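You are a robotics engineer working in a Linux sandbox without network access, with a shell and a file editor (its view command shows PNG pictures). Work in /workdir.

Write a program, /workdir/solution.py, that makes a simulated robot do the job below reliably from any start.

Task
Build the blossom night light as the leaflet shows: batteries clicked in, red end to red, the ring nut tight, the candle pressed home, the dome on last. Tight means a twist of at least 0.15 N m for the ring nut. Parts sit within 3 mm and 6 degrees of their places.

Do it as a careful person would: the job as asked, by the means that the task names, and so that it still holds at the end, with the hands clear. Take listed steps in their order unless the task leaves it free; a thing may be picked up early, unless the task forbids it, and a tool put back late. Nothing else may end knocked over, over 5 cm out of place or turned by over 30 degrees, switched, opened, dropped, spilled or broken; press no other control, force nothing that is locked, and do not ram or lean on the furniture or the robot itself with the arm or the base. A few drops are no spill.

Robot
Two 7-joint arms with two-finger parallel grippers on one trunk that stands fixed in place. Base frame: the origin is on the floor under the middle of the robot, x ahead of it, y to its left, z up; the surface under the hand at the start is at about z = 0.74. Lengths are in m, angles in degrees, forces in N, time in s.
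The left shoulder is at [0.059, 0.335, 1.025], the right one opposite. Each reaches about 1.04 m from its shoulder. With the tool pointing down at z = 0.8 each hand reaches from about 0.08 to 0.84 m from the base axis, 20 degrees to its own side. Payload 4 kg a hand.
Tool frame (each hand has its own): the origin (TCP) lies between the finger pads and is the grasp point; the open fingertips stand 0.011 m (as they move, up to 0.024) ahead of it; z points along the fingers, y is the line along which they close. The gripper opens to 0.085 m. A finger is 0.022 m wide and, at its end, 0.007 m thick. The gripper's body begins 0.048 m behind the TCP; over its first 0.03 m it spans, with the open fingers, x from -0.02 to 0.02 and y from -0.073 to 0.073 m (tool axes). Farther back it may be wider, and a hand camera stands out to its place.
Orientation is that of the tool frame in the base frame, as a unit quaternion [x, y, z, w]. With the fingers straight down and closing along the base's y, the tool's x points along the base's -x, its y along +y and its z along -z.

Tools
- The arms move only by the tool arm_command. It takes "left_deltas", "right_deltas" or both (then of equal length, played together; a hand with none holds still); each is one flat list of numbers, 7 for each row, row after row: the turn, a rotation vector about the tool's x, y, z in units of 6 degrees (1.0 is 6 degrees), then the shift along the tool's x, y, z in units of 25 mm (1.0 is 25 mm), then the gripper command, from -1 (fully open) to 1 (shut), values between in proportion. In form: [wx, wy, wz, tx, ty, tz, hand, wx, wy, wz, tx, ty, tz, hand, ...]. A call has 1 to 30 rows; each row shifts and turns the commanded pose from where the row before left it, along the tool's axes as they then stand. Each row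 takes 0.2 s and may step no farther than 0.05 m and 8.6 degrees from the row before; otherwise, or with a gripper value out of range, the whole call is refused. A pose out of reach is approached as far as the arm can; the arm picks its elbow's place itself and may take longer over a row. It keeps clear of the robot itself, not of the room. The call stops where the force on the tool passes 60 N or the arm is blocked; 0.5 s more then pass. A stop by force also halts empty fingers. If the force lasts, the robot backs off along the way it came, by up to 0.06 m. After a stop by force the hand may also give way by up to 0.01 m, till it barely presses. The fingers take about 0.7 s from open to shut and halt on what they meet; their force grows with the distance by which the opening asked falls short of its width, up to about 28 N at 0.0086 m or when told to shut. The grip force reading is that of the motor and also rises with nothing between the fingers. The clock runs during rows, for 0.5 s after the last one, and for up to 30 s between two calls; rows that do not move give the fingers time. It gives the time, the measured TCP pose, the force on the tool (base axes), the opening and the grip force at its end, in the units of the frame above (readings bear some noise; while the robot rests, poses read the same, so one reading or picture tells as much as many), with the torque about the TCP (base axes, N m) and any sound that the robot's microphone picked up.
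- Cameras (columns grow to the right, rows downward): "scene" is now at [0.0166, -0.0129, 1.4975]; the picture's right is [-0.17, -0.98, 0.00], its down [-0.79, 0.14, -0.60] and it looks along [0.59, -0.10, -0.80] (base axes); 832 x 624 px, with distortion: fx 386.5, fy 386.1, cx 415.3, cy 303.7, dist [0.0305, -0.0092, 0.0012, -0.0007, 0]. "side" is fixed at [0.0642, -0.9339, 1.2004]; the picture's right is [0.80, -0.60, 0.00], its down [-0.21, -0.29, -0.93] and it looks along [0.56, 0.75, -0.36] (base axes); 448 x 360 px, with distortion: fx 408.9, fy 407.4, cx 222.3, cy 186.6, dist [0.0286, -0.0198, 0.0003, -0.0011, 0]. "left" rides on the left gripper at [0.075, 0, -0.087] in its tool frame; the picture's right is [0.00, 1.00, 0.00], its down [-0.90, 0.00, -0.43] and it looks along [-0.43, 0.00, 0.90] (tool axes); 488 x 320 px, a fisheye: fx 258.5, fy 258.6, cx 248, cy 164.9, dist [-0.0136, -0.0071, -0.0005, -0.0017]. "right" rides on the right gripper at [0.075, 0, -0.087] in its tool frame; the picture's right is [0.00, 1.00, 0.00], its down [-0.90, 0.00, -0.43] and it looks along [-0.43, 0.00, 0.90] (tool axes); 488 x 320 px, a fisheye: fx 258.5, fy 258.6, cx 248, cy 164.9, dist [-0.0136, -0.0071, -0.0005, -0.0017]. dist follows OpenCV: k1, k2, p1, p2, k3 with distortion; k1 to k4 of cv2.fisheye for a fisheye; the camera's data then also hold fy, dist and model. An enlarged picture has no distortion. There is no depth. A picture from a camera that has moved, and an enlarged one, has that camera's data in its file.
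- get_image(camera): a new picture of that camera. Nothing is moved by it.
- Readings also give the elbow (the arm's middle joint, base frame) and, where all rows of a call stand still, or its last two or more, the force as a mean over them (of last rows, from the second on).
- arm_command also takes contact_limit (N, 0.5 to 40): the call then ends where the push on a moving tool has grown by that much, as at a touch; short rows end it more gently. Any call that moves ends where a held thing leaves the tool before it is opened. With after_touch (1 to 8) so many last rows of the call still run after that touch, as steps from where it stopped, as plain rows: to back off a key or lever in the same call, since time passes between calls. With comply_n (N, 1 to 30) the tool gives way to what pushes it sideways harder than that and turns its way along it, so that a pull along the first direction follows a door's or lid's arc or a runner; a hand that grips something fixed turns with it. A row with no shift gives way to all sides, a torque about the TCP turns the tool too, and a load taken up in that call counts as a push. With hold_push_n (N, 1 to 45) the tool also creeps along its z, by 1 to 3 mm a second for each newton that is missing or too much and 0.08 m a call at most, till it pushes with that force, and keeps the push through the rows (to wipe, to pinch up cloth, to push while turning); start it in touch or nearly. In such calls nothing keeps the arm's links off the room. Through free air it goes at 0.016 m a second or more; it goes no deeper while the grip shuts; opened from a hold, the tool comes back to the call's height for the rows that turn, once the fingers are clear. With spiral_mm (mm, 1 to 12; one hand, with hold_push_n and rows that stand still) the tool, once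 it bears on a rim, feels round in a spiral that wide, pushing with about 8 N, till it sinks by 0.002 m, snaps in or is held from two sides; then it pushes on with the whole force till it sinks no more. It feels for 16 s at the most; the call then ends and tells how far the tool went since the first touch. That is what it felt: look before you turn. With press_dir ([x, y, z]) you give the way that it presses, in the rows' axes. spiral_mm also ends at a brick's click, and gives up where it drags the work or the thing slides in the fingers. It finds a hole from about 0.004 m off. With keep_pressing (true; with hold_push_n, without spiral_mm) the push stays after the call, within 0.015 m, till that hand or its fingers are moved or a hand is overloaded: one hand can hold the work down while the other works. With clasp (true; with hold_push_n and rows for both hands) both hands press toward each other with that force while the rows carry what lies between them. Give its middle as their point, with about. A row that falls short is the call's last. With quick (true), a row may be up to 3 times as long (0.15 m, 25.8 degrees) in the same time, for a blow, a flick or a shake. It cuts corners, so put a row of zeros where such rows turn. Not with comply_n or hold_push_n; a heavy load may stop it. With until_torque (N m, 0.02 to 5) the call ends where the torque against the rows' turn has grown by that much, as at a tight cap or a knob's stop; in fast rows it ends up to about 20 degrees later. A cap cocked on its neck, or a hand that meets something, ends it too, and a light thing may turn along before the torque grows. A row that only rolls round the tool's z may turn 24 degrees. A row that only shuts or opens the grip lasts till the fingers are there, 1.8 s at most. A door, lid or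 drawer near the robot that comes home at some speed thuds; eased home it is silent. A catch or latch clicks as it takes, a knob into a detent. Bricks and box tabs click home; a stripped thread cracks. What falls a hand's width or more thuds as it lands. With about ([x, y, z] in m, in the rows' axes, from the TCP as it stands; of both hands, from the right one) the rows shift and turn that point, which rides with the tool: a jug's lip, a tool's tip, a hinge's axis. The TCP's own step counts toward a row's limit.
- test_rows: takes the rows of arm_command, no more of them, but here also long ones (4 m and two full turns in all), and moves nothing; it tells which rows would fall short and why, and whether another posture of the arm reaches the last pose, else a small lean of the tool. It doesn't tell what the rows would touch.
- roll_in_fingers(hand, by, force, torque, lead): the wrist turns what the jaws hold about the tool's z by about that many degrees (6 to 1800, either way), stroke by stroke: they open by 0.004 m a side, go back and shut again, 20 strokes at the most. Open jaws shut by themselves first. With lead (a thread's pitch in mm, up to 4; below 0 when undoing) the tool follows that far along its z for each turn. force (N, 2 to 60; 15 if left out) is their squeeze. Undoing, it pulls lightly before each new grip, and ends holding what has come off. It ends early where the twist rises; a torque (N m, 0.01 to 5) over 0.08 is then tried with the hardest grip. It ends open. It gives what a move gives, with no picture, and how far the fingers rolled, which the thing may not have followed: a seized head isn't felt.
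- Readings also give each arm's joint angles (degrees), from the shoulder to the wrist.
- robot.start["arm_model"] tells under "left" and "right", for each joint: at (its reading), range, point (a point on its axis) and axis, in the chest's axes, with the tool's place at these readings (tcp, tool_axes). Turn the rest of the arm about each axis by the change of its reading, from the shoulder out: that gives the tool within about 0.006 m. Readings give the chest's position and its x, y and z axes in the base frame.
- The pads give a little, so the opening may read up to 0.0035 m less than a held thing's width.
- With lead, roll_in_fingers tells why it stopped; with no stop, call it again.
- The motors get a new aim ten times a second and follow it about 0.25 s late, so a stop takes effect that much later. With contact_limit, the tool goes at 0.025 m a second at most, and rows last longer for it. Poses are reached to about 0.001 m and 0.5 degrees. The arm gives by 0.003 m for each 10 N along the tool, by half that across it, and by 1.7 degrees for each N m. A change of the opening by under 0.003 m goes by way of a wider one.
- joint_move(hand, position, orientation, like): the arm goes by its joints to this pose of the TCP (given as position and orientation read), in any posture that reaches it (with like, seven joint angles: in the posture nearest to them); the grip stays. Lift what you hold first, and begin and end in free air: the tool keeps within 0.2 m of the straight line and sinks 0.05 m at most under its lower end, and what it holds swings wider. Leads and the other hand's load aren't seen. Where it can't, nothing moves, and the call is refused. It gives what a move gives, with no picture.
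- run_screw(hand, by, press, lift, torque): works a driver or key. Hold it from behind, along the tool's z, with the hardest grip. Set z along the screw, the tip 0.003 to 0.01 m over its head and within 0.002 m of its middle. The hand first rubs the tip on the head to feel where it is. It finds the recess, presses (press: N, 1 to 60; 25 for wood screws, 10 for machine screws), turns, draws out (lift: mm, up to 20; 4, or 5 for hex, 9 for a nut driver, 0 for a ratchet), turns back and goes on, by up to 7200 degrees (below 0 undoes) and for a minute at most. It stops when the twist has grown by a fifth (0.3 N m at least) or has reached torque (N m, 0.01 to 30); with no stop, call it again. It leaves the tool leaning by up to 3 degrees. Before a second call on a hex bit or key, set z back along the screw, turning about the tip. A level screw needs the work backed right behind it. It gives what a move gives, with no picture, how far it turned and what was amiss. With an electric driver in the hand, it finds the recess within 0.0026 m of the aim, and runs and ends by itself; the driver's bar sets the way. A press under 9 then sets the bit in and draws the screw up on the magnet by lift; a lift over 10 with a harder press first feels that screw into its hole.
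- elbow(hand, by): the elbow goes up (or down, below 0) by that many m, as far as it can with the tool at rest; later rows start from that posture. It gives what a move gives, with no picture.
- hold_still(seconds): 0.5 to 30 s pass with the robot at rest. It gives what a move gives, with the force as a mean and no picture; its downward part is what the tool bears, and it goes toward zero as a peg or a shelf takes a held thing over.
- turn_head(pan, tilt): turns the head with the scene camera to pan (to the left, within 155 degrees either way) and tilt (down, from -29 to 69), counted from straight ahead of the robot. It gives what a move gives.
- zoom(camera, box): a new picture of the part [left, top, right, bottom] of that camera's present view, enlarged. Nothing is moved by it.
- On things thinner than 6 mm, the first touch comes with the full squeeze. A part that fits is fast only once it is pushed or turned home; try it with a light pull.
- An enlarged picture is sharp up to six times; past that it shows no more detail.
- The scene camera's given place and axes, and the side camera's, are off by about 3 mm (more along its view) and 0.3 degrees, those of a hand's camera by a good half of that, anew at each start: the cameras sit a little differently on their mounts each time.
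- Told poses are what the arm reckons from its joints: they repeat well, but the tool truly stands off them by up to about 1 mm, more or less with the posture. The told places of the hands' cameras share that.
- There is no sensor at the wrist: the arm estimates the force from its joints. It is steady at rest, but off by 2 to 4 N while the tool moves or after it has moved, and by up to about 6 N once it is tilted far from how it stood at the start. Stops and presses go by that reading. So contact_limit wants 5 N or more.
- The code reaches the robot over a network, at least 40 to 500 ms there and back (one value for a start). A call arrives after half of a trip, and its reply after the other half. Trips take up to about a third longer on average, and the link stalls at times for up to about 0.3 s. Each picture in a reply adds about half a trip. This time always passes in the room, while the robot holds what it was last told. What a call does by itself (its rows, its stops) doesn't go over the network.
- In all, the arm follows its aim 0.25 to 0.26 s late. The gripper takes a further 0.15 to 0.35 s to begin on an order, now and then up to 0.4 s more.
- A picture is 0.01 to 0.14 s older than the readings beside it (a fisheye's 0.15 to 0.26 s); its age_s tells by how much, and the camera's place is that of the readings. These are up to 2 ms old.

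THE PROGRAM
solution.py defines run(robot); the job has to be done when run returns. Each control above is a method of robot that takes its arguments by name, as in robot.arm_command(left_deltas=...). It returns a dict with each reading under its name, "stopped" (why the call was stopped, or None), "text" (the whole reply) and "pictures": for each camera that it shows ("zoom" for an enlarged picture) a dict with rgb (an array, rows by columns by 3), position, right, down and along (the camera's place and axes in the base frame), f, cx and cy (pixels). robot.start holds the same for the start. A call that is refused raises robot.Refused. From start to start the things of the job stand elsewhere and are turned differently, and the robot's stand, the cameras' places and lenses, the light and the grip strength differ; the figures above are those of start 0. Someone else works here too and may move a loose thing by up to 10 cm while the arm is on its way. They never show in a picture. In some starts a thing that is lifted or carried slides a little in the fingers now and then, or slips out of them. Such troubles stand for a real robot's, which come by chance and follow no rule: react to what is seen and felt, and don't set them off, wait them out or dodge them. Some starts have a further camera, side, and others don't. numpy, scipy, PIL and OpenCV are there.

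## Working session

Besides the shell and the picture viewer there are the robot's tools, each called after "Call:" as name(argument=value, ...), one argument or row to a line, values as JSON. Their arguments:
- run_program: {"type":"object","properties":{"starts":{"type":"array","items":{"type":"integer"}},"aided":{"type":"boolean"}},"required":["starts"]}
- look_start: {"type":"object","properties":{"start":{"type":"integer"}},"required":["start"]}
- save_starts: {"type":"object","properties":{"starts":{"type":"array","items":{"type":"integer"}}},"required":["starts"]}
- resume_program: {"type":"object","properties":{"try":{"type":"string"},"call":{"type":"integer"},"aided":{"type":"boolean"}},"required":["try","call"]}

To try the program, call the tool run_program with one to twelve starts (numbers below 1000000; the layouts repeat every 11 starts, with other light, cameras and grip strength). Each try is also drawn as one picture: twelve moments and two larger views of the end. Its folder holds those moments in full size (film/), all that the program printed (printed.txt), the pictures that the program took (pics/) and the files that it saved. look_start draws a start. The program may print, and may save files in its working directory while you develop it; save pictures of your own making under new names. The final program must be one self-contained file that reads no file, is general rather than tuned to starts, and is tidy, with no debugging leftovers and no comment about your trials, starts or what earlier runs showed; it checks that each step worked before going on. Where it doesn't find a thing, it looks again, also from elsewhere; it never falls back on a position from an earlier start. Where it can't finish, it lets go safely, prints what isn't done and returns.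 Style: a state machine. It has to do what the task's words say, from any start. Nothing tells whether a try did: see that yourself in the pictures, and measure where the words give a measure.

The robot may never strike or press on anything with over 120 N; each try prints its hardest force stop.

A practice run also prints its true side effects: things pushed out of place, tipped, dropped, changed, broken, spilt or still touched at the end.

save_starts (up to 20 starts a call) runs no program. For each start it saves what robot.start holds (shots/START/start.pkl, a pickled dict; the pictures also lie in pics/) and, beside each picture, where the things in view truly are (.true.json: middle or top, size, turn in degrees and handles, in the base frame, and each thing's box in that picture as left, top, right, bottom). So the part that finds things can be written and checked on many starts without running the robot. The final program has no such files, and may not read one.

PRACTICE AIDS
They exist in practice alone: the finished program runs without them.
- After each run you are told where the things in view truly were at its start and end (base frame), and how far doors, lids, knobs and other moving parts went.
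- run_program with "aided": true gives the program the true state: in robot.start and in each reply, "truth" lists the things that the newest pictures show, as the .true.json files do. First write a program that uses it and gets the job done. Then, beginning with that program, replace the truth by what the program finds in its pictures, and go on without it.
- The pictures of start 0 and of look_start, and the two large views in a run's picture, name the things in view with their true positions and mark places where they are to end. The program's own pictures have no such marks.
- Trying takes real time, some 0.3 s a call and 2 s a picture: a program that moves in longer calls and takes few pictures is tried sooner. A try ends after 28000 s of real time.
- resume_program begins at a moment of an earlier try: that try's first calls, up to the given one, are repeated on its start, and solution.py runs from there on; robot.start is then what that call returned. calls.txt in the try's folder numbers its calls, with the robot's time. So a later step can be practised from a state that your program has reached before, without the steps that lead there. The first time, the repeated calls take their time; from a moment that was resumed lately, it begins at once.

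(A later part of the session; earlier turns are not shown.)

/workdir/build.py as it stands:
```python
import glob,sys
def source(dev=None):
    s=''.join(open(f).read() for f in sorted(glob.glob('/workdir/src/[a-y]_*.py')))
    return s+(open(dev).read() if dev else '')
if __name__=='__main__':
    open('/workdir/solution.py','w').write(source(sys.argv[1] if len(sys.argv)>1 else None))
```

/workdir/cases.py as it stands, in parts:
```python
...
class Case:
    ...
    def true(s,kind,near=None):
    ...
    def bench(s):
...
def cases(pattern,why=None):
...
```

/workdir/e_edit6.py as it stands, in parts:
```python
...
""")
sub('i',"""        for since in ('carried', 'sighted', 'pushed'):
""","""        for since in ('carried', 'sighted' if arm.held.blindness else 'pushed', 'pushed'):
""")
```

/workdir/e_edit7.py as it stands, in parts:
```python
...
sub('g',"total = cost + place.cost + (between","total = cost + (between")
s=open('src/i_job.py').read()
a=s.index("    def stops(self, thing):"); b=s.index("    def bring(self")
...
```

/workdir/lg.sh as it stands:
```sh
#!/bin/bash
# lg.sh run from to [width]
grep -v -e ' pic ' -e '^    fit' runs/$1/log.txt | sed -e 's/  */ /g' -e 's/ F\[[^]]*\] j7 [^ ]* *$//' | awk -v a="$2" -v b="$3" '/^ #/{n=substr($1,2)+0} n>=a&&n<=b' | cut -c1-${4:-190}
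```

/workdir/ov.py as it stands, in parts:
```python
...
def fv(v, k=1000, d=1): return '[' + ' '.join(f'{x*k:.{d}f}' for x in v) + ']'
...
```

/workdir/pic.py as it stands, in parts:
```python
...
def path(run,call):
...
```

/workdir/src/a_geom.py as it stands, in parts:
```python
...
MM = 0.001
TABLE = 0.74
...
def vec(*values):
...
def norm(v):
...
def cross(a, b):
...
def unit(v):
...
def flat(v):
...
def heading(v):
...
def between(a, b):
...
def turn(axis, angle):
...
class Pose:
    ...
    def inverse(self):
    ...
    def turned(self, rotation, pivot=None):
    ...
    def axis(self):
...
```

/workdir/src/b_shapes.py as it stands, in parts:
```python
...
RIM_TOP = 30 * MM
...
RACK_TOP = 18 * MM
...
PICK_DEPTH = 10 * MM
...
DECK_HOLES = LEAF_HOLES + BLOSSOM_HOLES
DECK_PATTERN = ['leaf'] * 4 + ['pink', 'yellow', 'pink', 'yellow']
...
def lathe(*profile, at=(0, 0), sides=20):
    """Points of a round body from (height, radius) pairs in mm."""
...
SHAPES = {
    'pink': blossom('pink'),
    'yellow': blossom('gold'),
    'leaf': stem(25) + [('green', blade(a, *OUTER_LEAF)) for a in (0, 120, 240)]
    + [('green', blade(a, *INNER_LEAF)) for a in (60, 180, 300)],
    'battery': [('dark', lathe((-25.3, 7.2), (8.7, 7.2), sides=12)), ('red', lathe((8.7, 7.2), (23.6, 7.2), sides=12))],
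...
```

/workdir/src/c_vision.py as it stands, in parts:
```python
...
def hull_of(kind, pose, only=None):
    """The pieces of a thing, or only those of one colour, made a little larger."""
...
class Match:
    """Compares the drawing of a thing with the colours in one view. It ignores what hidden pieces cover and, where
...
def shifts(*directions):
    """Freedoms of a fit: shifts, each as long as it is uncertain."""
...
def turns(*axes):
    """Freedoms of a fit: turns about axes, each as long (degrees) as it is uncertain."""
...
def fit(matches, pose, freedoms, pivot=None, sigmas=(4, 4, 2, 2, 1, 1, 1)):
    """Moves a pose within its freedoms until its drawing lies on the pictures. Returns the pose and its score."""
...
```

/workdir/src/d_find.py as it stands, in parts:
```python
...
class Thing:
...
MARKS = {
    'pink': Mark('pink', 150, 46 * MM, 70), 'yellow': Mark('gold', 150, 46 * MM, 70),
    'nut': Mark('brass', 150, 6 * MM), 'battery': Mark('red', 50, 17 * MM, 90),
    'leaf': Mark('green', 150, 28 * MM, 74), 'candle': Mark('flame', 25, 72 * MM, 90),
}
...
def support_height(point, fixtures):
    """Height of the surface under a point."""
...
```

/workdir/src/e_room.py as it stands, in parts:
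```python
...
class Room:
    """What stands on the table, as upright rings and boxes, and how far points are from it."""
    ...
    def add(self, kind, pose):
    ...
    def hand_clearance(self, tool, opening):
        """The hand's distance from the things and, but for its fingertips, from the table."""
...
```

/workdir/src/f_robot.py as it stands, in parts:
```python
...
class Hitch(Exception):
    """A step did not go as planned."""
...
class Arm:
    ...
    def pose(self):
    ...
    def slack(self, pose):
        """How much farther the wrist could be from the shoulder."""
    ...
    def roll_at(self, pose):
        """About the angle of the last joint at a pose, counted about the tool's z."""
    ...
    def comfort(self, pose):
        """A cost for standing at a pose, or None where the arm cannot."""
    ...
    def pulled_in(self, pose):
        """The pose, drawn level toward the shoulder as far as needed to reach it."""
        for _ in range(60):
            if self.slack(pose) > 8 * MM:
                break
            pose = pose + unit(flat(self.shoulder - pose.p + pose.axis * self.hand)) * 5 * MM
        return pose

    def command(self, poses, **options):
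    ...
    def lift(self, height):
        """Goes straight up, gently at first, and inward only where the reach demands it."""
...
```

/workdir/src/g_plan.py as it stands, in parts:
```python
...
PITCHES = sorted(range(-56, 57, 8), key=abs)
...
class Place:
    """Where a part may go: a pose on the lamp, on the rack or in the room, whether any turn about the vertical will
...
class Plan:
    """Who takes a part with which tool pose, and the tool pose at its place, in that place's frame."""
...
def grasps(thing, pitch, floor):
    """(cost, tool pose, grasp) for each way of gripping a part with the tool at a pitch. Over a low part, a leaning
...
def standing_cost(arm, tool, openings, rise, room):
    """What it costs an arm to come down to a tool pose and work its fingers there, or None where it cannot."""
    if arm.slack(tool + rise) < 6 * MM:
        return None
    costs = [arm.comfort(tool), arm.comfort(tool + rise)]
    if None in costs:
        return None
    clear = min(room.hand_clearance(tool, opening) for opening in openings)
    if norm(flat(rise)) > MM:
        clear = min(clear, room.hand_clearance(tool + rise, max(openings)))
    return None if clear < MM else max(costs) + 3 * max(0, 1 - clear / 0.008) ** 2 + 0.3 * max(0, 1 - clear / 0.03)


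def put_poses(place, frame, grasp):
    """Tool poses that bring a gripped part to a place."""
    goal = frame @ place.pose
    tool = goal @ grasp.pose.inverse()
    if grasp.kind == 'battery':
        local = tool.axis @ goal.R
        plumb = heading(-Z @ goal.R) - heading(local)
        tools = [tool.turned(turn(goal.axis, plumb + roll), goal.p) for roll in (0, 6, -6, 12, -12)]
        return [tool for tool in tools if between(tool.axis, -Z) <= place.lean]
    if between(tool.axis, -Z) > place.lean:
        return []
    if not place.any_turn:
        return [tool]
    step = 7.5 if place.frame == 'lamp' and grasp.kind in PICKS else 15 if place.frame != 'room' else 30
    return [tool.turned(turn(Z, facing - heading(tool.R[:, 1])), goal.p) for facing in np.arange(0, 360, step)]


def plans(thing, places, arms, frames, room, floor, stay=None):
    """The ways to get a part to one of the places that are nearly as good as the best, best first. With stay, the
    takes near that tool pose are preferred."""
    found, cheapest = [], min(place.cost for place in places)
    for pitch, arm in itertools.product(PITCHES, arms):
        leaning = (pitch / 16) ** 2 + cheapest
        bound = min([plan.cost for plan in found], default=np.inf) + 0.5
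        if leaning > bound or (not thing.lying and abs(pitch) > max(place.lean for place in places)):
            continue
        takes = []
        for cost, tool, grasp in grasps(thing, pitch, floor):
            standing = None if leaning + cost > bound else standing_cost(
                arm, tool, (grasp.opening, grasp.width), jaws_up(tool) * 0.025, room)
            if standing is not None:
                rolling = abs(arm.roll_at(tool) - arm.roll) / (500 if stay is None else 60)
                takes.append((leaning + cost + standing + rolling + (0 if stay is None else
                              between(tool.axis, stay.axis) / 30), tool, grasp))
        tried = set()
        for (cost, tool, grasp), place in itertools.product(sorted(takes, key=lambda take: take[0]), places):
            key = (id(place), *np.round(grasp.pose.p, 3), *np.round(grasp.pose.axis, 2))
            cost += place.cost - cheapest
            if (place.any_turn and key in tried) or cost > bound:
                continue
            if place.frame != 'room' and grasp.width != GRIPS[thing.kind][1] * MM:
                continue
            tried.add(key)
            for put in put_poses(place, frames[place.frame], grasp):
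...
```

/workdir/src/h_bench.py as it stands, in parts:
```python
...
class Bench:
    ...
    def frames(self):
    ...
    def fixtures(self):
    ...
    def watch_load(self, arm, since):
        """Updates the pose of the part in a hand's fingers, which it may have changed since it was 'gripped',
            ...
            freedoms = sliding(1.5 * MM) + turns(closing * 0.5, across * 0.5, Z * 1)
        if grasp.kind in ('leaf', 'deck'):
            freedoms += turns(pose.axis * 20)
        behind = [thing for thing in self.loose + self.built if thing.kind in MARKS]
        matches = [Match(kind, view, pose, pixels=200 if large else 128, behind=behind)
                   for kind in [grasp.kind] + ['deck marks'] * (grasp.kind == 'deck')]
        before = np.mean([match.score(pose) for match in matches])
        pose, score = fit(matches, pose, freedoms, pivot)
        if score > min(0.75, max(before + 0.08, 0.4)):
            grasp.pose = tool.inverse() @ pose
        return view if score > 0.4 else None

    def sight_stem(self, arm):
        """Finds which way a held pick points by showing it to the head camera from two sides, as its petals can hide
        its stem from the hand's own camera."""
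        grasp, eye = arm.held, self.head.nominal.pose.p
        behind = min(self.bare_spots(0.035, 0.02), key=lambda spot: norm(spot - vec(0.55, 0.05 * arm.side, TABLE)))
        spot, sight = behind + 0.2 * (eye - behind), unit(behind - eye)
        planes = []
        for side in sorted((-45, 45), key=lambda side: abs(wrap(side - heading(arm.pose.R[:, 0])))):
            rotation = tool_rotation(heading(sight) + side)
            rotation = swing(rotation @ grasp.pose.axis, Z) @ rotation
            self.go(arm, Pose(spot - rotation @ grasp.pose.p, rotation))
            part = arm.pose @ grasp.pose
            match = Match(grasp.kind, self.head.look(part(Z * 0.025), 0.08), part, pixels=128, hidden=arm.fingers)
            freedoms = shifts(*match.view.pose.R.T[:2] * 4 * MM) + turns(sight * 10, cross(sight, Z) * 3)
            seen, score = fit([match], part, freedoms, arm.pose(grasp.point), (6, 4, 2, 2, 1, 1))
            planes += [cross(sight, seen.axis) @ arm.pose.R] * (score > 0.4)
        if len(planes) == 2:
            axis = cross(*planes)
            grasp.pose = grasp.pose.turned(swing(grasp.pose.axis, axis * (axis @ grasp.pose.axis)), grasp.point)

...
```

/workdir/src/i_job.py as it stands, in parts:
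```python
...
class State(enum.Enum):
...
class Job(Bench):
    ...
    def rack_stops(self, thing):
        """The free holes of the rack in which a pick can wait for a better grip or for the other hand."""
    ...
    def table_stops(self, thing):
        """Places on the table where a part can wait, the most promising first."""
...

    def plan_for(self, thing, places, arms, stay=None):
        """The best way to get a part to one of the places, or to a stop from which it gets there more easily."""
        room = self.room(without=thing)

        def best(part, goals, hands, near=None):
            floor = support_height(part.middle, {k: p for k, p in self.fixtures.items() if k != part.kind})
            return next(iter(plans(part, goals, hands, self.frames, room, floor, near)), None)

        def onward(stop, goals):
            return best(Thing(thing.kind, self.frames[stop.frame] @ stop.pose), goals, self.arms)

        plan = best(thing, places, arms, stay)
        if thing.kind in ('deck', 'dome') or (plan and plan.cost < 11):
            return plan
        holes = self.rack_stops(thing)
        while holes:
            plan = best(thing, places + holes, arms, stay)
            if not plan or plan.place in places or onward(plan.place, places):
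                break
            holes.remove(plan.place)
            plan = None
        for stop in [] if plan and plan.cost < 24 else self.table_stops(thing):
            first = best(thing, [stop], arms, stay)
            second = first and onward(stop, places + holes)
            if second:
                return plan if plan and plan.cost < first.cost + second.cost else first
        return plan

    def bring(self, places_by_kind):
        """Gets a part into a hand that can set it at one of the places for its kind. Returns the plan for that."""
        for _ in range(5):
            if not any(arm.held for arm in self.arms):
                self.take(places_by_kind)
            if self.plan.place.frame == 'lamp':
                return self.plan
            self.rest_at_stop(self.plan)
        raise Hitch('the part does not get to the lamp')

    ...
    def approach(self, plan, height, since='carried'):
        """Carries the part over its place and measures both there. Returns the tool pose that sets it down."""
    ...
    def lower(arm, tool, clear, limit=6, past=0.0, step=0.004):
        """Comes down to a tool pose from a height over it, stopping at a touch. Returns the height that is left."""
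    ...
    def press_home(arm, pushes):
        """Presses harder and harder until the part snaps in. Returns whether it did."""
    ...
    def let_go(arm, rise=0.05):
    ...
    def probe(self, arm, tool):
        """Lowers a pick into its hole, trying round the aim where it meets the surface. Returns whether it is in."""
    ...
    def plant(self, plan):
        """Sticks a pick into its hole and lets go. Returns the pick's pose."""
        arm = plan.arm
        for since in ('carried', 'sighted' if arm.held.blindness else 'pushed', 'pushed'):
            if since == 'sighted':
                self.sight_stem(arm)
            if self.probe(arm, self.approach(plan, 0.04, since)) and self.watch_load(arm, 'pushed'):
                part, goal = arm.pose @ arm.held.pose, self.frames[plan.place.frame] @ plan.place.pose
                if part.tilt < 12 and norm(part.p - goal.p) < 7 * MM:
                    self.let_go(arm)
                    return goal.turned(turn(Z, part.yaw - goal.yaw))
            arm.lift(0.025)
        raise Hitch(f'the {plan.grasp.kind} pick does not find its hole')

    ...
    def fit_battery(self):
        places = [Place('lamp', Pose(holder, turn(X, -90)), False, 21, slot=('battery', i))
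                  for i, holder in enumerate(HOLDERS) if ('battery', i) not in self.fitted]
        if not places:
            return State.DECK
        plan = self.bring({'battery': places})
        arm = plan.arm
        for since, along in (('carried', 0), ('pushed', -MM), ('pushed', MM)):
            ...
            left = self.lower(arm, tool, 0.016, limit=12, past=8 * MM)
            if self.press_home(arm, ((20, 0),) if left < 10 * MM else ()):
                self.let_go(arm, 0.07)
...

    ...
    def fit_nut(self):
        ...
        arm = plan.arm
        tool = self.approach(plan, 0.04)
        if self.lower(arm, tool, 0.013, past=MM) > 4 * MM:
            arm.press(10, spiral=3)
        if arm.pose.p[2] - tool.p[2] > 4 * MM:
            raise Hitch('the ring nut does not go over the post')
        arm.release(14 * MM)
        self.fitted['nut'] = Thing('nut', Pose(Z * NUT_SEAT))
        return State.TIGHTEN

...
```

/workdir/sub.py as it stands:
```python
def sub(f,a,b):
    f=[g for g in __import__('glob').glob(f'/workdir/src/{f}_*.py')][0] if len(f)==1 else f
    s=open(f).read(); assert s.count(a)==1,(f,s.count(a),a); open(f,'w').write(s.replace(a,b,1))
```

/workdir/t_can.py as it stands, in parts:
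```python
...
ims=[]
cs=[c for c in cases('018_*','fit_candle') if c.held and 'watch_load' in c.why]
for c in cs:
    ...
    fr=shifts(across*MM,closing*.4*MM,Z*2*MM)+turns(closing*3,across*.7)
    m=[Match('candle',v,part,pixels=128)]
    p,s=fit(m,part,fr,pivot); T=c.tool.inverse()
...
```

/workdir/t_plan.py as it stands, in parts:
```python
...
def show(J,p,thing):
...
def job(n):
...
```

View /workdir/v/a.png

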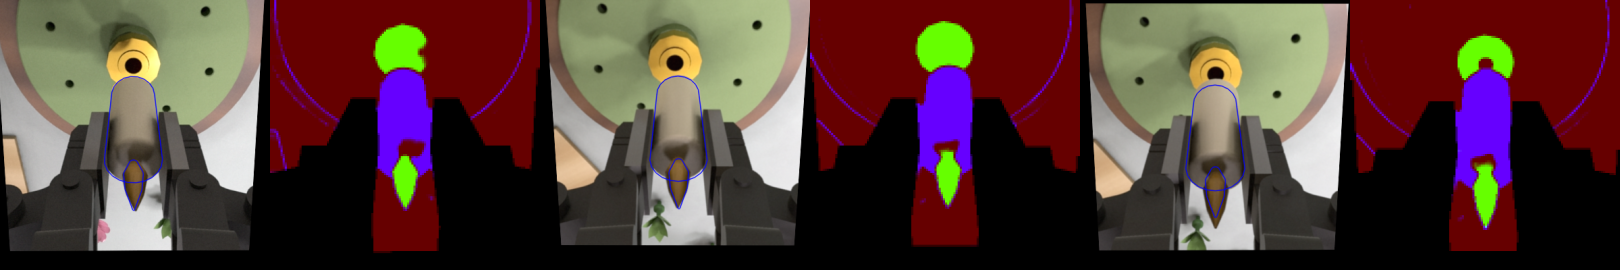

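```bash
cd /workdir && python3 - <<'E'
from sub import sub
sub('c', """def hull_of(kind, pose, only=None):
    \"\"\"The pieces of a thing, or only those of one colour, made a little larger.\"\"\"
    return [np.vstack([pose(points) + d * 2 * MM for d in (X, -X, Y, -Y)])
            for colour, points in SHAPES[kind] if only in (None, colour)]""", """def hull_of(kind, pose, like=None):
    \"\"\"The pieces of a thing, or only those that may be taken for some colour, made a little larger.\"\"\"
    return [np.vstack([pose(points) + d * 2 * MM for d in (X, -X, Y, -Y)])
            for colour, points in SHAPES[kind] if like in (None, colour) or {like, colour} <= GOLDEN]""")
sub('c', """}


def ramp(""", """}
GOLDEN = {'gold', 'brass', 'flame'}


def ramp(""")
sub('h', """        behind = [thing for thing in self.loose + self.built if thing.kind in MARKS]
""", """        behind = [thing for thing in self.loose + self.built if thing.kind in MARKS] + [Thing('post', self.lamp)]
""")
E
sed -i "s/m=\[Match('candle',v,part,pixels=128)\]/b=c.bench(); m=[Match('candle',v,part,pixels=128,behind=[t for t in b.loose+b.built if t.kind in MARKS]+[Thing('post',b.lamp)])]/" t_can.py; sed -i "s/cases('018_\*'/cases('01[68]_*'/" t_can.py; python3 t_can.py; cat t_load.py | head -30
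```

```text
16s12#199 appro 0.86->0.91 prior [-1.0 0.6 0.2] fit [-0.7 0.4 1.5] turn [0.4 0.0]
16s14#235 appro 0.77->0.79 prior [-0.6 -0.3 -0.1] fit [-0.8 -0.5 0.8] turn [2.0 -0.3]
18s11#213 appro 0.85->0.87 prior [-0.5 0.7 0.6] fit [-0.8 0.6 1.0] turn [1.9 0.1]
18s13#213 appro 0.78->0.85 prior [-0.0 -1.3 -0.9] fit [0.3 -0.8 0.9] turn [1.9 0.0]
18s13#230 appro 0.80->0.85 prior [1.1 -0.1 3.6] fit [1.2 0.0 0.2] turn [-2.3 -0.1]
18s15#213 appro 0.76->0.83 prior [-0.4 1.1 0.4] fit [-0.7 0.4 1.2] turn [2.0 -0.0]
18s17#198 appro 0.88->0.91 prior [-2.3 0.9 0.3] fit [-2.0 0.7 1.4] turn [-0.5 0.3]
18s18#302 appro 0.83->0.88 prior [-1.3 -0.4 1.6] fit [-1.3 -0.2 2.3] turn [1.9 0.4]
18s20#234 appro 0.67->0.67 prior [0.8 0.3 0.4] fit [0.8 0.5 1.3] turn [1.0 -0.3]
18s21#210 appro 0.90->0.91 prior [-0.5 1.2 0.7] fit [-0.3 1.0 0.7] turn [-0.3 -0.1]
from cases import *
import cases as C
cs=[c for c in cases(sys.argv[1]) if c.held and c.held[0] in PICKS and ('watch_lamp' in c.why or 'watch_load' in c.why or 'watch_rack' in c.why)]
ims=[]
class A: pass
for c in cs:
    b=c.bench(); a=A(); a.pose=c.tool; kind=c.held[0]
    if 'grip' in c.why: ref=None
    a.held=Grasp(kind,Pose(*c.held[1]) if ref is None else ref,c.held[2],c.held[3],0)
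    sc=[]; of=C.fit
    def f2(*x,**k):
        r=of(*x,**k); sc.append((round(r[1],2),x[0][0],r[0])); return r
    C.fit=f2
    b.watch_load(a,c.view,'grip' not in c.why); C.fit=of
    if 'grip' in c.why: ref=a.held.pose
    p=c.tool@a.held.pose; t=c.true(kind,p(Z*.025))
    print(c.tag,c.why[-3][:5],kind,sc[-1][0],'tip in',fv(a.held.pose.p),fv(a.held.pose.axis[:2],57.3),'mid',fv(a.held.pose(Z*MID[kind]*MM)),'TRUE',t and fv(c.tool.inverse()(t['centre'])),'tilt %.0f'%p.tilt,t and t['tilt'])
    m=sc[-1][1]; o=m.observed; d=m.draw(sc[-1][2]); im=np.dstack([o.max(2),d.max(2),o.max(2)])*m.seen+ (1-m.seen)*.3
    ims.append(label(cv2.resize((im*255).astype(np.uint8),(160,160)),c.tag))
sheet(ims[:60],10,160,'v/a.png')
```

```bash
cd /workdir && cat > t_can2.py <<'E'
from cases import *
cs=[c for c in cases('01[68]_*','fit_candle') if c.held and 'watch_load' in c.why and c.why[-3]=='approach']
def test(shape,hide):
    SHAPES['candle']=shape; out=[]
    for c in cs:
        v=c.view; part=c.tool@Pose(*c.held[1]); tr=np.array(c.true('candle')['centre']); pivot=c.tool(c.held[2]); across,closing,_=c.tool.R.T
        fr=shifts(across*MM,closing*.4*MM,Z*2*MM)+turns(closing*3,across*.7)
        b=c.bench(); m=[Match('candle',v,part,pixels=128,hidden=[part(lathe((50,12),(63,12)))]*hide,behind=[t for t in b.loose+b.built if t.kind in MARKS]+[Thing('post',b.lamp)])]
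        p,s=fit(m,part,fr,pivot); T=c.tool.inverse()
        e=(T(p(Z*.0425))-T(tr))*1000
        out.append((s,e[0],e[2],((T@p).axis[0]-(T@part).axis[0])*57.3))
    out=np.array(out); print('s %.2f'%out[:,0].mean(),'x',out[:,1].round(1),'z',out[:,2].round(1),'t',out[:,3].round(1))
body=('cream', lathe((12, 10.5), (62, 10.5)))
for fl in (lathe((63, 1.5), (69, 3.4), (76, 2.8), (85, 0.3)),lathe((63, 1.5), (69, 4), (76, 3.3), (85, 0.5))):
  for hide in (0,1): test([body,('flame',fl)],hide)
E
python3 t_can2.py
```

```text
s 0.85 x [-0.7 -0.8 -0.8  0.3  1.2 -0.7 -2.  -1.3  0.8 -0.3] z [1.5 0.8 1.  0.9 0.2 1.2 1.4 2.3 1.3 0.7] t [ 0.4  2.   1.9  1.9 -2.3  2.  -0.5  1.9  1.  -0.3]
s 0.88 x [-0.8 -1.1 -1.   0.   1.  -0.9 -2.  -1.6  0.6 -0.5] z [ 1.2 -0.5  0.5 -0.1 -0.3  0.4  0.8  1.7  0.6  0.9] t [-0.   1.2  1.7  1.  -3.5  2.  -0.7  1.   0.8 -0.3]
s 0.86 x [-0.7 -0.7 -0.9  0.1  1.  -0.8 -1.9 -1.4  0.9 -0.6] z [1.5 0.4 1.1 0.9 0.8 1.  1.2 2.2 1.3 0.9] t [ 0.5  2.4  2.   1.6 -2.3  1.9 -0.1  1.6  1.4 -0.2]
s 0.88 x [-0.8 -1.1 -1.   0.   1.  -0.9 -1.9 -1.7  0.8 -0.5] z [ 1.6 -0.1  0.9  0.4  0.3  0.8  1.3  2.2  0.7  1.1] t [ 0.6  1.7  2.2  1.6 -2.9  2.1 -0.2  1.4  0.8 -0.1]
```

```bash
cd /workdir && ls shots; cat > t_p2.py <<'E'
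from t_plan import *
import t_plan
run,call,n=sys.argv[1],int(sys.argv[2]),int(sys.argv[3])
c=[c for c in cases(run) if c.call>=call][0]; b=c.bench()
J=job(n); J.lamp,J.boards,J.fitted,J.loose=b.lamp,b.boards,b.fitted,b.loose
print([(t.kind,fv(t.pose.p)) for t in J.loose], J.lamp.yaw, list(J.fitted))
th=[t for t in J.loose if t.kind==sys.argv[4]][0]
places=[Place('lamp', Pose(h + Z * (RIM_TOP - PICK_DEPTH)), True, 17, slot=('pick', i)) for i,(h,k) in enumerate(zip(DECK_HOLES,DECK_PATTERN)) if k==th.kind and ('pick',i) not in J.fitted]
room=J.room(without=th)
for hole in J.rack_stops(th):
    p=next(iter(plans(th,[hole],J.arms,J.frames,room,TABLE)),None)
    q=next(iter(plans(Thing(th.kind,J.frames['rack']@hole.pose),places,J.arms,J.frames,room,TABLE+RACK_TOP)),None)
    print(fv(J.frames['rack'](hole.pose.p)),show(J,p,th),'||',show(J,q,th))
E
python3 t_p2.py 018_start20 413 9 pink
```

```text
0
1
10
11
12
13
14
15
16
17
18
19
2
3
4
5
6
7
8
9
[('dome', '[651.5 -460.8 740.0]'), ('pink', '[922.7 203.4 740.0]')] -13.859973988377087 [('battery', 0), ('battery', 1), 'deck', 'nut', 'candle', ('pick', 3), ('pick', 2), ('pick', 1), ('pick', 0), ('pick', 5), ('pick', 6), ('pick', 7)]
[733.9 -0.7 748.0] pink(0.92,0.20) l c15.7 t32->ra t32 || NONE pink[0.9227 0.2034 0.74  ]
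[665.9 -0.7 748.0] pink(0.92,0.20) l c15.2 t32->ra t32 || NONE pink[0.9227 0.2034 0.74  ]
[733.9 63.3 748.0] pink(0.92,0.20) l c15.8 t32->ra t32 || NONE pink[0.9227 0.2034 0.74  ]
[665.9 63.3 748.0] pink(0.92,0.20) l c15.4 t32->ra t32 || NONE pink[0.9227 0.2034 0.74  ]
[733.9 127.3 748.0] pink(0.92,0.20) l c16.1 t32->ra t32 || NONE pink[0.9227 0.2034 0.74  ]
[665.9 127.3 748.0] pink(0.92,0.20) l c15.7 t32->ra t32 || NONE pink[0.9227 0.2034 0.74  ]
[733.9 191.3 748.0] pink(0.92,0.20) l c16.4 t32->ra t32 || NONE pink[0.9227 0.2034 0.74  ]
[665.9 191.3 748.0] pink(0.92,0.20) l c16.0 t32->ra t32 || NONE pink[0.9227 0.2034 0.74  ]
```

```bash
cd /workdir && cat >> t_p2.py <<'E'
hole=J.rack_stops(th)[1]; t2=Thing(th.kind,J.frames['rack']@hole.pose)
things=[Thing(k,p) for k,p in J.boards.items()]+[Thing('base',J.lamp)]+[t for t in J.built if t.kind!='battery']
rooms=[(t.kind,Room([t])) for t in things]
res=[]
for pitch in (0,8,-8,16,-16,24,-24):
  seen=set()
  for cost,tool,g in grasps(t2,pitch,TABLE+RACK_TOP):
    key=tuple(np.round(g.pose.p,3))
    if key in seen: continue
    seen.add(key); places[0].lean=30
    for put in put_poses(places[0],J.lamp,g):
      for arm in J.arms:
        if arm.comfort(put) is None or arm.comfort(put+Z*.035) is None: continue
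        cl=[(round(min(r.hand_clearance(put,o) for o in (g.width,g.width+.005))*1000,1),k) for k,r in rooms]
        res.append((min(cl)[0],sorted(cl)[:2],pitch,round(g.point[2]*1000),arm.name,round(heading(put.R[:,0]))))
for r in sorted(res,reverse=True)[:10]: print(r)
E
python3 t_p2.py 018_start20 413 9 pink | tail -10; python3 - <<'E'
from PIL import Image
import glob
print(glob.glob('/workdir/runs/018_start20/*'))
E
```

```text
(6.3, [(6.3, 'candle'), (7.3, 'leaf')], 24, 17, 'left', 105)
(6.3, [(6.3, 'candle'), (7.3, 'leaf')], -24, 17, 'left', -75)
(3.1, [(3.1, 'candle'), (7.7, 'nut')], 24, 11, 'left', 105)
(3.1, [(3.1, 'candle'), (7.7, 'nut')], -24, 11, 'left', -75)
(2.4, [(2.4, 'candle'), (9.8, 'leaf')], 24, 17, 'left', 112)
(2.4, [(2.4, 'candle'), (9.8, 'leaf')], -24, 17, 'left', -68)
(0.2, [(0.2, 'leaf'), (0.9, 'candle')], 8, 17, 'right', -105)
(0.2, [(0.2, 'leaf'), (0.9, 'candle')], -8, 17, 'right', 75)
(-0.3, [(-0.3, 'candle'), (9.2, 'nut')], 24, 17, 'right', 120)
(-0.3, [(-0.3, 'candle'), (9.2, 'nut')], -24, 17, 'right', -60)
['/workdir/runs/018_start20/log.txt', '/workdir/runs/018_start20/film', '/workdir/runs/018_start20/calls.txt', '/workdir/runs/018_start20/solution.py', '/workdir/runs/018_start20/printed.txt', '/workdir/runs/018_start20/cases.pkl', '/workdir/runs/018_start20/pics', '/workdir/runs/018_start20/film.png']
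```

```bash
cd /workdir && python3 - <<'E'
from sub import sub
import re
s=open('src/i_job.py').read()
a=s.index("    def plan_for("); b=s.index("    def bring(")
s=s[:a]+'''    def plan_for(self, thing, places, arms, stay=None):
        """The best way to get a part to one of the places, or to a stop from which it gets there more easily."""
        room = self.room(without=thing)

        def best(part, goals, hands=self.arms, near=None):
            floor = support_height(part.middle, {k: p for k, p in self.fixtures.items() if k != part.kind})
            return best_plan(part, goals, hands, self.frames, room, floor, near)

        def resting_at(stop):
            return Thing(thing.kind, self.frames[stop.frame] @ stop.pose)

        def route(part, hands=self.arms, near=None):
            """The whole cost and the first leg of the way, straight or by the rack."""
            direct = best(part, places, hands, near)
            cost = direct.cost if direct else np.inf
            holes = self.rack_stops(thing) if cost > 9 else []
            while holes and (leg := best(part, holes, hands, near)):
                onward = best(resting_at(leg.place), places)
                if onward:
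                    return (cost, direct) if cost < leg.cost + onward.cost else (leg.cost + onward.cost, leg)
                holes.remove(leg.place)
            return cost, direct

        total, plan = route(thing, arms, stay)
        for stop in self.table_stops(thing) if total > 28 else []:
            first = best(thing, [stop], arms, stay)
            rest = route(resting_at(stop))[0] if first else np.inf
            if rest < np.inf:
                return first if first.cost + rest < total else plan
        return plan

'''+s[b:]
s=s.replace("True, 17, slot=('pick', i))","True, 45, slot=('pick', i))")
open('src/i_job.py','w').write(s)
sub('g','''def plans(thing, places, arms, frames, room, floor, stay=None):
    """The ways to get a part to one of the places that are nearly as good as the best, best first. With stay, the
    takes near that tool pose are preferred."""
    found, cheapest = [], min(place.cost for place in places)
    for pitch, arm in itertools.product(PITCHES, arms):
        leaning = (pitch / 16) ** 2 + cheapest
        bound = min([plan.cost for plan in found], default=np.inf) + 0.5
''','''def best_plan(thing, places, arms, frames, room, floor, stay=None):
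    """The best way to get a part to one of the places, or None. With stay, takes near that tool pose are preferred."""
    found, bound, cheapest = None, np.inf, min(place.cost for place in places)
    for pitch, arm in itertools.product(PITCHES, arms):
        leaning = (pitch / 16) ** 2 + cheapest
''')
sub('g','''                if standing is not None:
                    total += standing + abs(arm.roll_at(put) - arm.roll_at(tool)) / 500
                    found.append(Plan(total, arm, tool, grasp, place, frames[place.frame].inverse() @ put))
                    bound = min(bound, total + 0.5)
    return sorted(found, key=lambda plan: plan.cost)
''','''                total += np.inf if standing is None else standing + abs(arm.roll_at(put) - arm.roll_at(tool)) / 500
                if total < bound:
                    found, bound = Plan(total, arm, tool, grasp, place, frames[place.frame].inverse() @ put), total
    return found
''')
sub('g','''    return None if clear < MM else max(costs) + 3 * max(0, 1 - clear / 0.008) ** 2 + 0.3 * max(0, 1 - clear / 0.03)
''','''    if clear < -2 * MM:
        return None
    return max(costs) + 3 * max(0, 1 - clear / 0.008) ** 2 + 0.3 * max(0, 1 - clear / 0.03) + 20 * (clear < MM)
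''')
sub('g',"step = 7.5 if","step = 6 if")
sub('i',"""            if self.probe(arm, self.approach(plan, 0.04, since)) and self.watch_load(arm, 'pushed'):
""","""            sank = self.probe(arm, self.approach(plan, 0.04, since))
            if sank and (self.watch_load(arm, 'pushed') or since != 'carried'):
""")
sub('i',"""        tool = self.approach(plan, 0.04)
        self.lower(arm, tool, 0.017, past=3 * MM)
        if not self.press_home(arm, ((15, 3), (20, 0), (26, 0))):
            raise Hitch('the candle does not snap home')
        self.let_go(arm, 0.07)
        self.fitted['candle'] = Thing('candle', place.pose)
        return State.LEAVES
""","""        for since in ('carried', 'sighted', 'pushed'):
            if since == 'sighted':
                self.sight_axis(arm)
            tool = self.approach(plan, 0.04, since)
            self.lower(arm, tool, 0.017, past=3 * MM)
            self.press_home(arm, [(15, 3)])
            if self.press_home(arm, [(20, 0), (26, 0)] if arm.pose.p[2] - tool.p[2] < 7 * MM else []):
                self.let_go(arm, 0.07)
                self.fitted['candle'] = Thing('candle', place.pose)
                return State.LEAVES
            arm.lift(0.03)
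        raise Hitch('the candle does not snap home')
""")
sub('i',"((20, 0),) if left < 10 * MM else ()","[(20, 0)] if left < 10 * MM else []")
sub('i',"self.sight_stem(arm)","self.sight_axis(arm)")
sub('h','''    def sight_stem(self, arm):
        """Finds which way a held pick points by showing it to the head camera from two sides, as its petals can hide
        its stem from the hand's own camera."""''','''    def sight_axis(self, arm):
        """Finds which way a held pick or candle points by showing it to the head camera from two sides, as the hand's
        own camera looks nearly along it."""''')
sub('h',"""        if score > min(0.75, max(before + 0.08, 0.4)):
""","""        if score > max(before + 0.08, 0.4) or (score > 0.75 and (grasp.kind != 'candle' or since == 'sighted')):
""")
E
sed -i 's/sight_stem/sight_axis/' ov.py; sed -i 's/next(iter(plans(\(.*\))),None)/best_plan(\1)/' t_p2.py
export OMP_NUM_THREADS=1; (python3 t_plan.py 0 1 2 3 4 5 > /tmp/a.txt 2>&1 & python3 t_plan.py 6 7 8 9 10 > /tmp/b.txt 2>&1; wait); cat /tmp/a.txt /tmp/b.txt
```

```text
0 lamp [0.64 -0.21] batt(0.45,-0.07) l c4.4 t8->la t14 | nut(0.73,0.10) l c0.3 t0->ro t0 | nut(0.39,-0.02) r c0.3 t0->la t0 | pink(0.63,0.25) r c6.0 t24->la t24 | yell~(0.72,-0.02) l c8.5 t8->ro t8 3s | yell~(0.42,-0.02) l c11.8 t32->la t38
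1 lamp [0.58 -0.04] pink(0.82,0.23) l c7.1 t16->la t16
2 lamp [0.58 -0.19] pink(0.59,0.24) r c4.7 t16->la t16 | yell~(0.59,0.03) r c18.4 t56->la t14
3 lamp [0.65 -0.21] batt(0.79,-0.01) l c6.0 t18->la t17 | batt(0.63,0.23) r c7.3 t18->la t17 | nut(0.56,0.20) l c0.2 t0->ro t0 | nut(0.45,0.01) r c0.3 t0->la t0 | leaf(0.83,0.05) l c5.5 t24->la t24 | leaf(0.75,0.23) l c6.4 t8->ra t8 | leaf(0.66,-0.07) r c0.8 t0->la t0 | pink(0.68,0.21) r c6.4 t24->la t24
4 lamp [0.57 -0.20] batt(0.84,0.04) l c10.5 t40->ro t0 | batt(0.36,-0.05) r c3.0 t0->la t12 | pink(0.75,0.12) r c6.3 t24->la t24
5 lamp [0.58 -0.10] batt(0.84,0.30) l c4.7 t12->la t10 | pink(0.55,0.33) r c6.7 t24->la t24 | yell~(0.66,0.26) l c9.9 t19->ro t19 4s | yell~(0.45,-0.02) r c12.1 t32->la t38 3s
6 lamp [0.62 -0.09] batt(0.54,0.04) r c4.4 t0->la t12 | pink(0.84,0.17) l c5.2 t16->la t16 | pink(0.77,0.30) l c6.8 t8->ra t8 | pink(0.67,0.05) r c3.7 t8->la t8
7 lamp [0.58 -0.19] batt(0.80,0.09) l c4.9 t12->la t10 | batt(0.85,0.07) l c18.3 t40->ro t40 | batt(0.39,-0.08) r c2.9 t0->la t12 | yell(0.68,0.19) l c4.6 t16->la t16
8 lamp [0.63 -0.11] nut(0.82,0.16) l c2.3 t16->ro t16 | nut(0.45,-0.02) r c0.4 t0->la t0 | pink(0.76,0.23) l c6.9 t8->ra t8 | pink(0.67,0.04) r c3.6 t8->la t8
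9 lamp [0.70 -0.14] batt(0.58,0.09) r c6.5 t8->la t14 | batt(0.61,0.25) l c1.5 t0->ro t0 | batt(0.39,0.01) r c5.9 t18->la t17 | leaf(0.83,0.13) l c8.8 t24->la t24 | leaf(0.79,0.19) l c7.3 t8->ra t8 | leaf(0.67,-0.00) r c0.8 t0->la t0 | yell(0.60,0.33) r c7.6 t24->la t24 | pink(0.93,0.20) l c10.1 t32->la t32
10 lamp [0.60 -0.13] batt(0.89,0.23) l c7.4 t32->ro t0 | batt(0.42,-0.02) r c2.9 t0->la t12 | leaf~(0.71,0.25) l c0.6 t0->ro t0 | leaf~(0.44,-0.02) r c12.9 t32->la t42
```

```bash
cd /workdir && tail -8 runs/018_start18/log.txt | cut -c1-220; grep -E '^survey|^ +(pink|yellow)|^===' runs/018_start18/log.txt | awk '/^===/{l=$0} /^survey/{print l} /^ /{printf "%s %s %s %s | ", $1,$2,$3,$6} ' | cut -c1-200 | tail -9; for s in 11 13 15 16 17 18 20 21; do grep -oE ' [lr][0-9]+ .* j7 [-0-9]*,[-0-9]*,[-0-9]*/[-0-9]*' runs/018_start$s/log.txt | sed -E 's/.* j7 //; s/[,\/]/ /g' | awk -v s=$s 'BEGIN{a=999} {if($2<a)a=$2; x=$1<0?-$1:$1; if(x>b)b=x; y=$3<0?-$3:$3; if(y>c)c=y; d=$3-$4; d=d<0?-d:d; if(d>180)d=360-d; if(d>e)e=d} END{print s,"min j2",a,"max|j1|",b,"max|j7|",c,"max model diff",e}'; done
```

```text
=== finish at 834s call 526
  #527 836s l5 [620.8 -11.0 885.0] f89 l41 op29.4 F[2 -1 -1] j7 2,52,-86/-89  
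  #528 840s l16 [517.9 249.2 833.4] f-10 l41 op29.4 F[2 1 -0] j7 1,68,-12/-10  
  #529 841s l2 [518.8 248.9 806.6] f-11 l41 op29.4 F[1 2 -1] j7 1,70,-11/-10 cont10 
  #530 843s l5 [519.7 248.8 792.8] f-11 l41 op29.4 F[2 1 0] j7 2,71,-11/-9 cont6 stopped in row 5 (left hand): the force on the tool changed by as much as was asked; the commanded pose now lies on the row's line, as far 
  #531 844s l1 [519.7 248.8 792.8] f-11 l41 op36.8 F[2 1 -1] j7 2,71,-11/-9  
  #532 846s l5 [519.3 248.9 842.7] f-11 l40 op36.8 F[1 0 0] j7 2,67,-11/-10  
  #533 848s l15 [519.2 248.2 933.7] f-11 l41 op36.8 F[2 3 -1] j7 10,59,0/-9  left hand out of reach, approached as far as the arm can: row 5 (row 5: joint 6 at its end (1 is at the shoulder); short by 0.016 m and 0.0 deg
pink [417.8 15.8 t0.0 | pink [710.9 -54.1 t0.0 | yellow [671.3 192.3 t0.0 | yellow [722.7 -210.3 t0.0 | === prepare at 0s call 0
pink [420.2 17.5 t0.0 | yellow [677.0 195.0 t0.0 | pink [716.1 -53.9 t0.0 | yellow [727.1 -211.7 t0.0 | === recover at 137s call 65
pink [420.2 17.6 t0.0 | yellow [677.0 195.1 t0.0 | pink [716.3 -53.8 t0.0 | yellow [727.2 -211.5 t0.0 | === recover at 227s call 99
pink [420.2 17.6 t0.0 | yellow [676.9 195.0 t0.0 | pink [716.2 -53.8 t0.0 | yellow [727.1 -211.6 t0.0 | === recover at 227s call 99
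pink [420.2 17.6 t0.0 | yellow [676.8 195.0 t0.0 | pink [716.1 -53.9 t0.0 | yellow [727.1 -211.6 t0.0 | === recover at 665s call 408
pink [716.0 -53.9 t0.0 | pink [420.4 17.6 t0.0 | yellow [727.2 -211.6 t0.0 | yellow [685.4 211.2 t70.0 | === recover at 688s call 423
pink [420.3 17.6 t0.0 | pink [716.0 -53.8 t0.0 | yellow [727.2 -211.6 t0.0 | yellow [685.9 211.3 t70.0 | === recover at 714s call 440
pink [715.8 -53.9 t0.0 | pink [420.3 17.6 t0.0 | yellow [727.5 -211.8 t0.0 | yellow [685.6 211.4 t70.0 | === recover at 791s call 496
pink [716.0 -53.8 t0.0 | pink [420.3 17.6 t0.0 | yellow [727.2 -211.5 t0.0 | yellow [685.5 211.9 t70.0 | 
11 min j2 19 max|j1| 91 max|j7| 142 max model diff 62
13 min j2 12 max|j1| 97 max|j7| 155 max model diff 72
15 min j2 25 max|j1| 62 max|j7| 149 max model diff 71
16 min j2 21 max|j1| 63 max|j7| 142 max model diff 70
17 min j2 21 max|j1| 65 max|j7| 157 max model diff 63
18 min j2 12 max|j1| 90 max|j7| 146 max model diff 68
20 min j2 26 max|j1| 71 max|j7| 146 max model diff 47
21 min j2 18 max|j1| 89 max|j7| 147 max model diff 81
```

```bash
cd /workdir && python3 - <<'E'
from sub import sub
sub('f','''        """The pose, drawn level toward the shoulder as far as needed to reach it."""
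        for _ in range(60):
            if self.slack(pose) > 8 * MM:
                break
            pose = pose + unit(flat(self.shoulder - pose.p + pose.axis * self.hand)) * 5 * MM
        return pose
''','''        """The pose, drawn level toward the shoulder or with the wrist unbent as far as is needed to reach it."""
        for _ in range(60):
            forearm = self.forearm(pose)
            if self.slack(pose) < 8 * MM:
                pose = pose + unit(flat(self.shoulder - pose.p + pose.axis * self.hand)) * 5 * MM
            elif between(forearm, pose.axis) > 113:
                pose = pose.turned(turn(cross(pose.axis, forearm), 1))
            else:
                break
        return pose
''')
E
python3 - <<'E'
from cases import *
last=None
for c in cases('018_start18'):
    for t in c.truth:
        if t['name']=='blossom pick' and norm(np.array(t['centre'])[:2]-vec(.68,.2))<.03:
            s=(tuple(np.round(t['centre'],3)),t['tilt'])
            if s!=last: print(c.call,c.why[-3:],s)
            last=s; lc=c.call
        if c.call>405: break
    if 330<c.call<412: print(c.call if lc==c.call else '.',end=' ')
E
./lg.sh 018_start18 398 409 150
```

```text
5 ['calibrate', '_ovw', 'overview'] ((np.float64(0.678), np.float64(0.194), np.float64(0.766)), 0)
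286 ['tighten', 'g', 'watch_lamp'] ((np.float64(0.683), np.float64(0.216), np.float64(0.752)), 65)
288 ['tighten', 'g', 'watch_lamp'] ((np.float64(0.685), np.float64(0.21), np.float64(0.751)), 70)
333 336 337 340 343 345 347 348 372 373 376 379 382 384 388 391 392 395 398 400 402 . .  #399 654s l14 [592.4 264.9 853.0] f25 l8 op85.1
 #401 655s l4 [591.9 265.7 854.8] f-45 l8 op85.1
measure 0s leaf [595.3 260.3 762.0] y29.9 t1.2 h66 ERR [-0.7 -0.7 0.0] true y29 t0
plan leaf [595 260 740] t1 left c2.3 w29 take f-45 l8 -> lamp ('pick', 1) f-38 l8 0s
 #403 657s l4 [594.8 261.4 827.1] f-45 l8 op42.9
 #404 659s l2 [594.1 261.7 793.8] f-45 l8 op42.9 F[0 -1 -1] j7 -14,48,19/20 cont8 
 #405 660s l1 [594.1 261.7 793.9] f-45 l8 op28.5
load True leaf [595.0 260.4 762.0] y28.7 t1.2 h96 ERR [-0.0 -0.6 0.0] true y29 t1 in [-3.0 0.3 31.8] [7.2 -0.9] TRUEin [-3.4 -0.1 31.7]
 #407 662s l5 [593.7 262.5 838.8] f-45 l8 op28.5
 #408 665s l23 [598.9 84.3 954.3] f-41 l8 op0.0 F[1 0 -0] j7 7,41,3/4 heard: thud
!!! Hitch('the leaf left the fingers')
=== recover at 665s call 408
 #409 669s l15 [430.4 673.6 949.4] f40 l0 op0.0
```

```bash
cd /workdir && ./lg.sh 018_start18 268 290 170 | cut -c1-170; python3 - <<'E'
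from cases import *
for c in cases('018_start18'):
    if 270<c.call<290:
        print(c.call,c.cam,[ (fv(t['centre'],1000,0),t['tilt']) for t in c.truth if t['name']=='blossom pick' and t['centre'][1]>.15], fv(c.arms['left_elbow']),fv(c.arms['right_elbow']))
E
```

```text
 #269 480s r1 [587.2 -132.9 816.5] f44 l0 op31.4
lamp 0s base [588.3 -132.5 772.0] y-111.8 t0.0 h0 ERR [1.3 0.5 0.0] true y-110 t0 | deck [588.3 -132.5 781.0] y-111.8 t0.0 h0 ERR [0.3 0.5 0.0] true y-111 t0
 #271 481s r1 [587.2 -132.8 816.4] f29 l0 op31.4
lamp 0s base [588.3 -132.1 772.0] y-111.4 t0.0 h0 ERR [1.3 0.9 0.0] true y-110 t0 | deck [588.3 -132.1 781.0] y-111.4 t0.0 h0 ERR [0.3 0.9 0.0] true y-111 t0
 #273 483s r1 [587.3 -132.8 816.4] f14 l0 op31.4
lamp 0s base [588.1 -132.6 772.0] y-111.6 t0.0 h0 ERR [1.1 0.4 0.0] true y-110 t0 | deck [588.1 -132.6 781.0] y-111.6 t0.0 h0 ERR [0.1 0.4 0.0] true y-111 t0
 #275 484s r1 [587.4 -132.7 816.3] f-0 l0 op31.4
lamp 0s base [587.8 -132.5 772.0] y-111.2 t0.0 h0 ERR [0.8 0.5 0.0] true y-110 t0 | deck [587.8 -132.5 781.0] y-111.2 t0.0 h0 ERR [-0.2 0.5 0.0] true y-111 t0
 #277 485s r1 [587.4 -132.7 816.2] f-16 l0 op31.4
lamp 0s base [587.9 -132.3 772.0] y-111.8 t0.0 h0 ERR [0.9 0.7 0.0] true y-110 t0 | deck [587.9 -132.3 781.0] y-111.8 t0.0 h0 ERR [-0.1 -0.3 0.0] true y-111 t0
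 #279 486s r1 [587.4 -132.6 816.1] f-31 l0 op31.4
lamp 0s base [587.9 -132.1 772.0] y-111.6 t0.0 h0 ERR [0.9 0.9 0.0] true y-110 t0 | deck [587.9 -132.1 781.0] y-111.6 t0.0 h0 ERR [-0.1 -0.1 0.0] true y-111 t0
 #281 487s r1 [587.4 -132.6 816.0] f-46 l0 op31.4
lamp 0s base [587.7 -131.9 772.0] y-111.4 t0.0 h0 ERR [0.7 1.1 0.0] true y-111 t0 | deck [587.7 -131.9 781.0] y-111.4 t0.0 h0 ERR [-0.3 0.1 0.0] true y-111 t0
 #283 489s r1 [587.4 -132.7 815.9] f-61 l0 op31.4
lamp 0s base [587.7 -131.8 772.0] y-111.6 t0.0 h0 ERR [0.7 1.2 0.0] true y-111 t0 | deck [587.7 -131.8 781.0] y-111.6 t0.0 h0 ERR [-0.3 0.2 0.0] true y-111 t0
 #285 490s r1 [588.0 -131.6 815.5] f-75 l0 op30.7
lamp 0s base [588.4 -130.8 772.0] y-114.6 t0.0 h0 ERR [0.4 0.2 0.0] true y-114 t0 | deck [588.4 -130.8 781.0] y-114.6 t0.0 h0 ERR [-0.6 0.2 0.0] true y-114 t0
 #287 491s r1 [588.3 -131.2 815.2] f-90 l0 op31.4
lamp 1s base [589.0 -130.3 772.0] y-121.9 t0.0 h0 ERR [-0.0 0.7 0.0] true y-121 t0 | deck [589.0 -130.3 781.0] y-121.9 t0.0 h0 ERR [-0.0 0.7 0.0] true y-122 t0
 #289 493s r1 [588.4 -131.8 814.2] f-90 l0 op45.1
 #290 495s r6 [587.7 -131.7 874.1] f-91 l0 op45.1
=== fit_candle at 495s call 290
plan candle [515 141 748] t0 right c0.1 w21 take f-45 l0 -> lamp f-60 l0 0s
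272 right [('[678 194 766]', 0)] [334.0 380.2 1339.9] [329.0 -161.9 1302.0]
274 right [('[678 194 766]', 0)] [334.0 380.2 1339.9] [320.1 -131.1 1288.9]
276 right [('[678 194 766]', 0)] [334.0 380.2 1339.9] [312.0 -100.0 1271.1]
278 right [('[678 194 766]', 0)] [334.0 380.2 1339.9] [306.1 -71.1 1247.1]
280 right [('[678 194 766]', 0)] [334.0 380.2 1339.9] [302.3 -44.9 1218.9]
282 right [('[678 194 766]', 0)] [334.0 380.2 1339.9] [299.8 -23.9 1185.1]
284 right [('[678 194 766]', 0)] [334.0 380.2 1339.9] [300.0 -17.0 1171.0]
286 right [('[683 216 752]', 65)] [334.0 380.2 1339.9] [301.0 -11.0 1156.9]
288 right [('[685 210 751]', 70)] [334.0 380.2 1339.9] [301.1 -6.1 1144.0]
```

```bash
cd /workdir; python3 build.py ov.py && python3 -m pyflakes solution.py 2>/dev/null | head; python3 -c "import ast;ast.parse(open('solution.py').read())"
```

```text
(no output)
```

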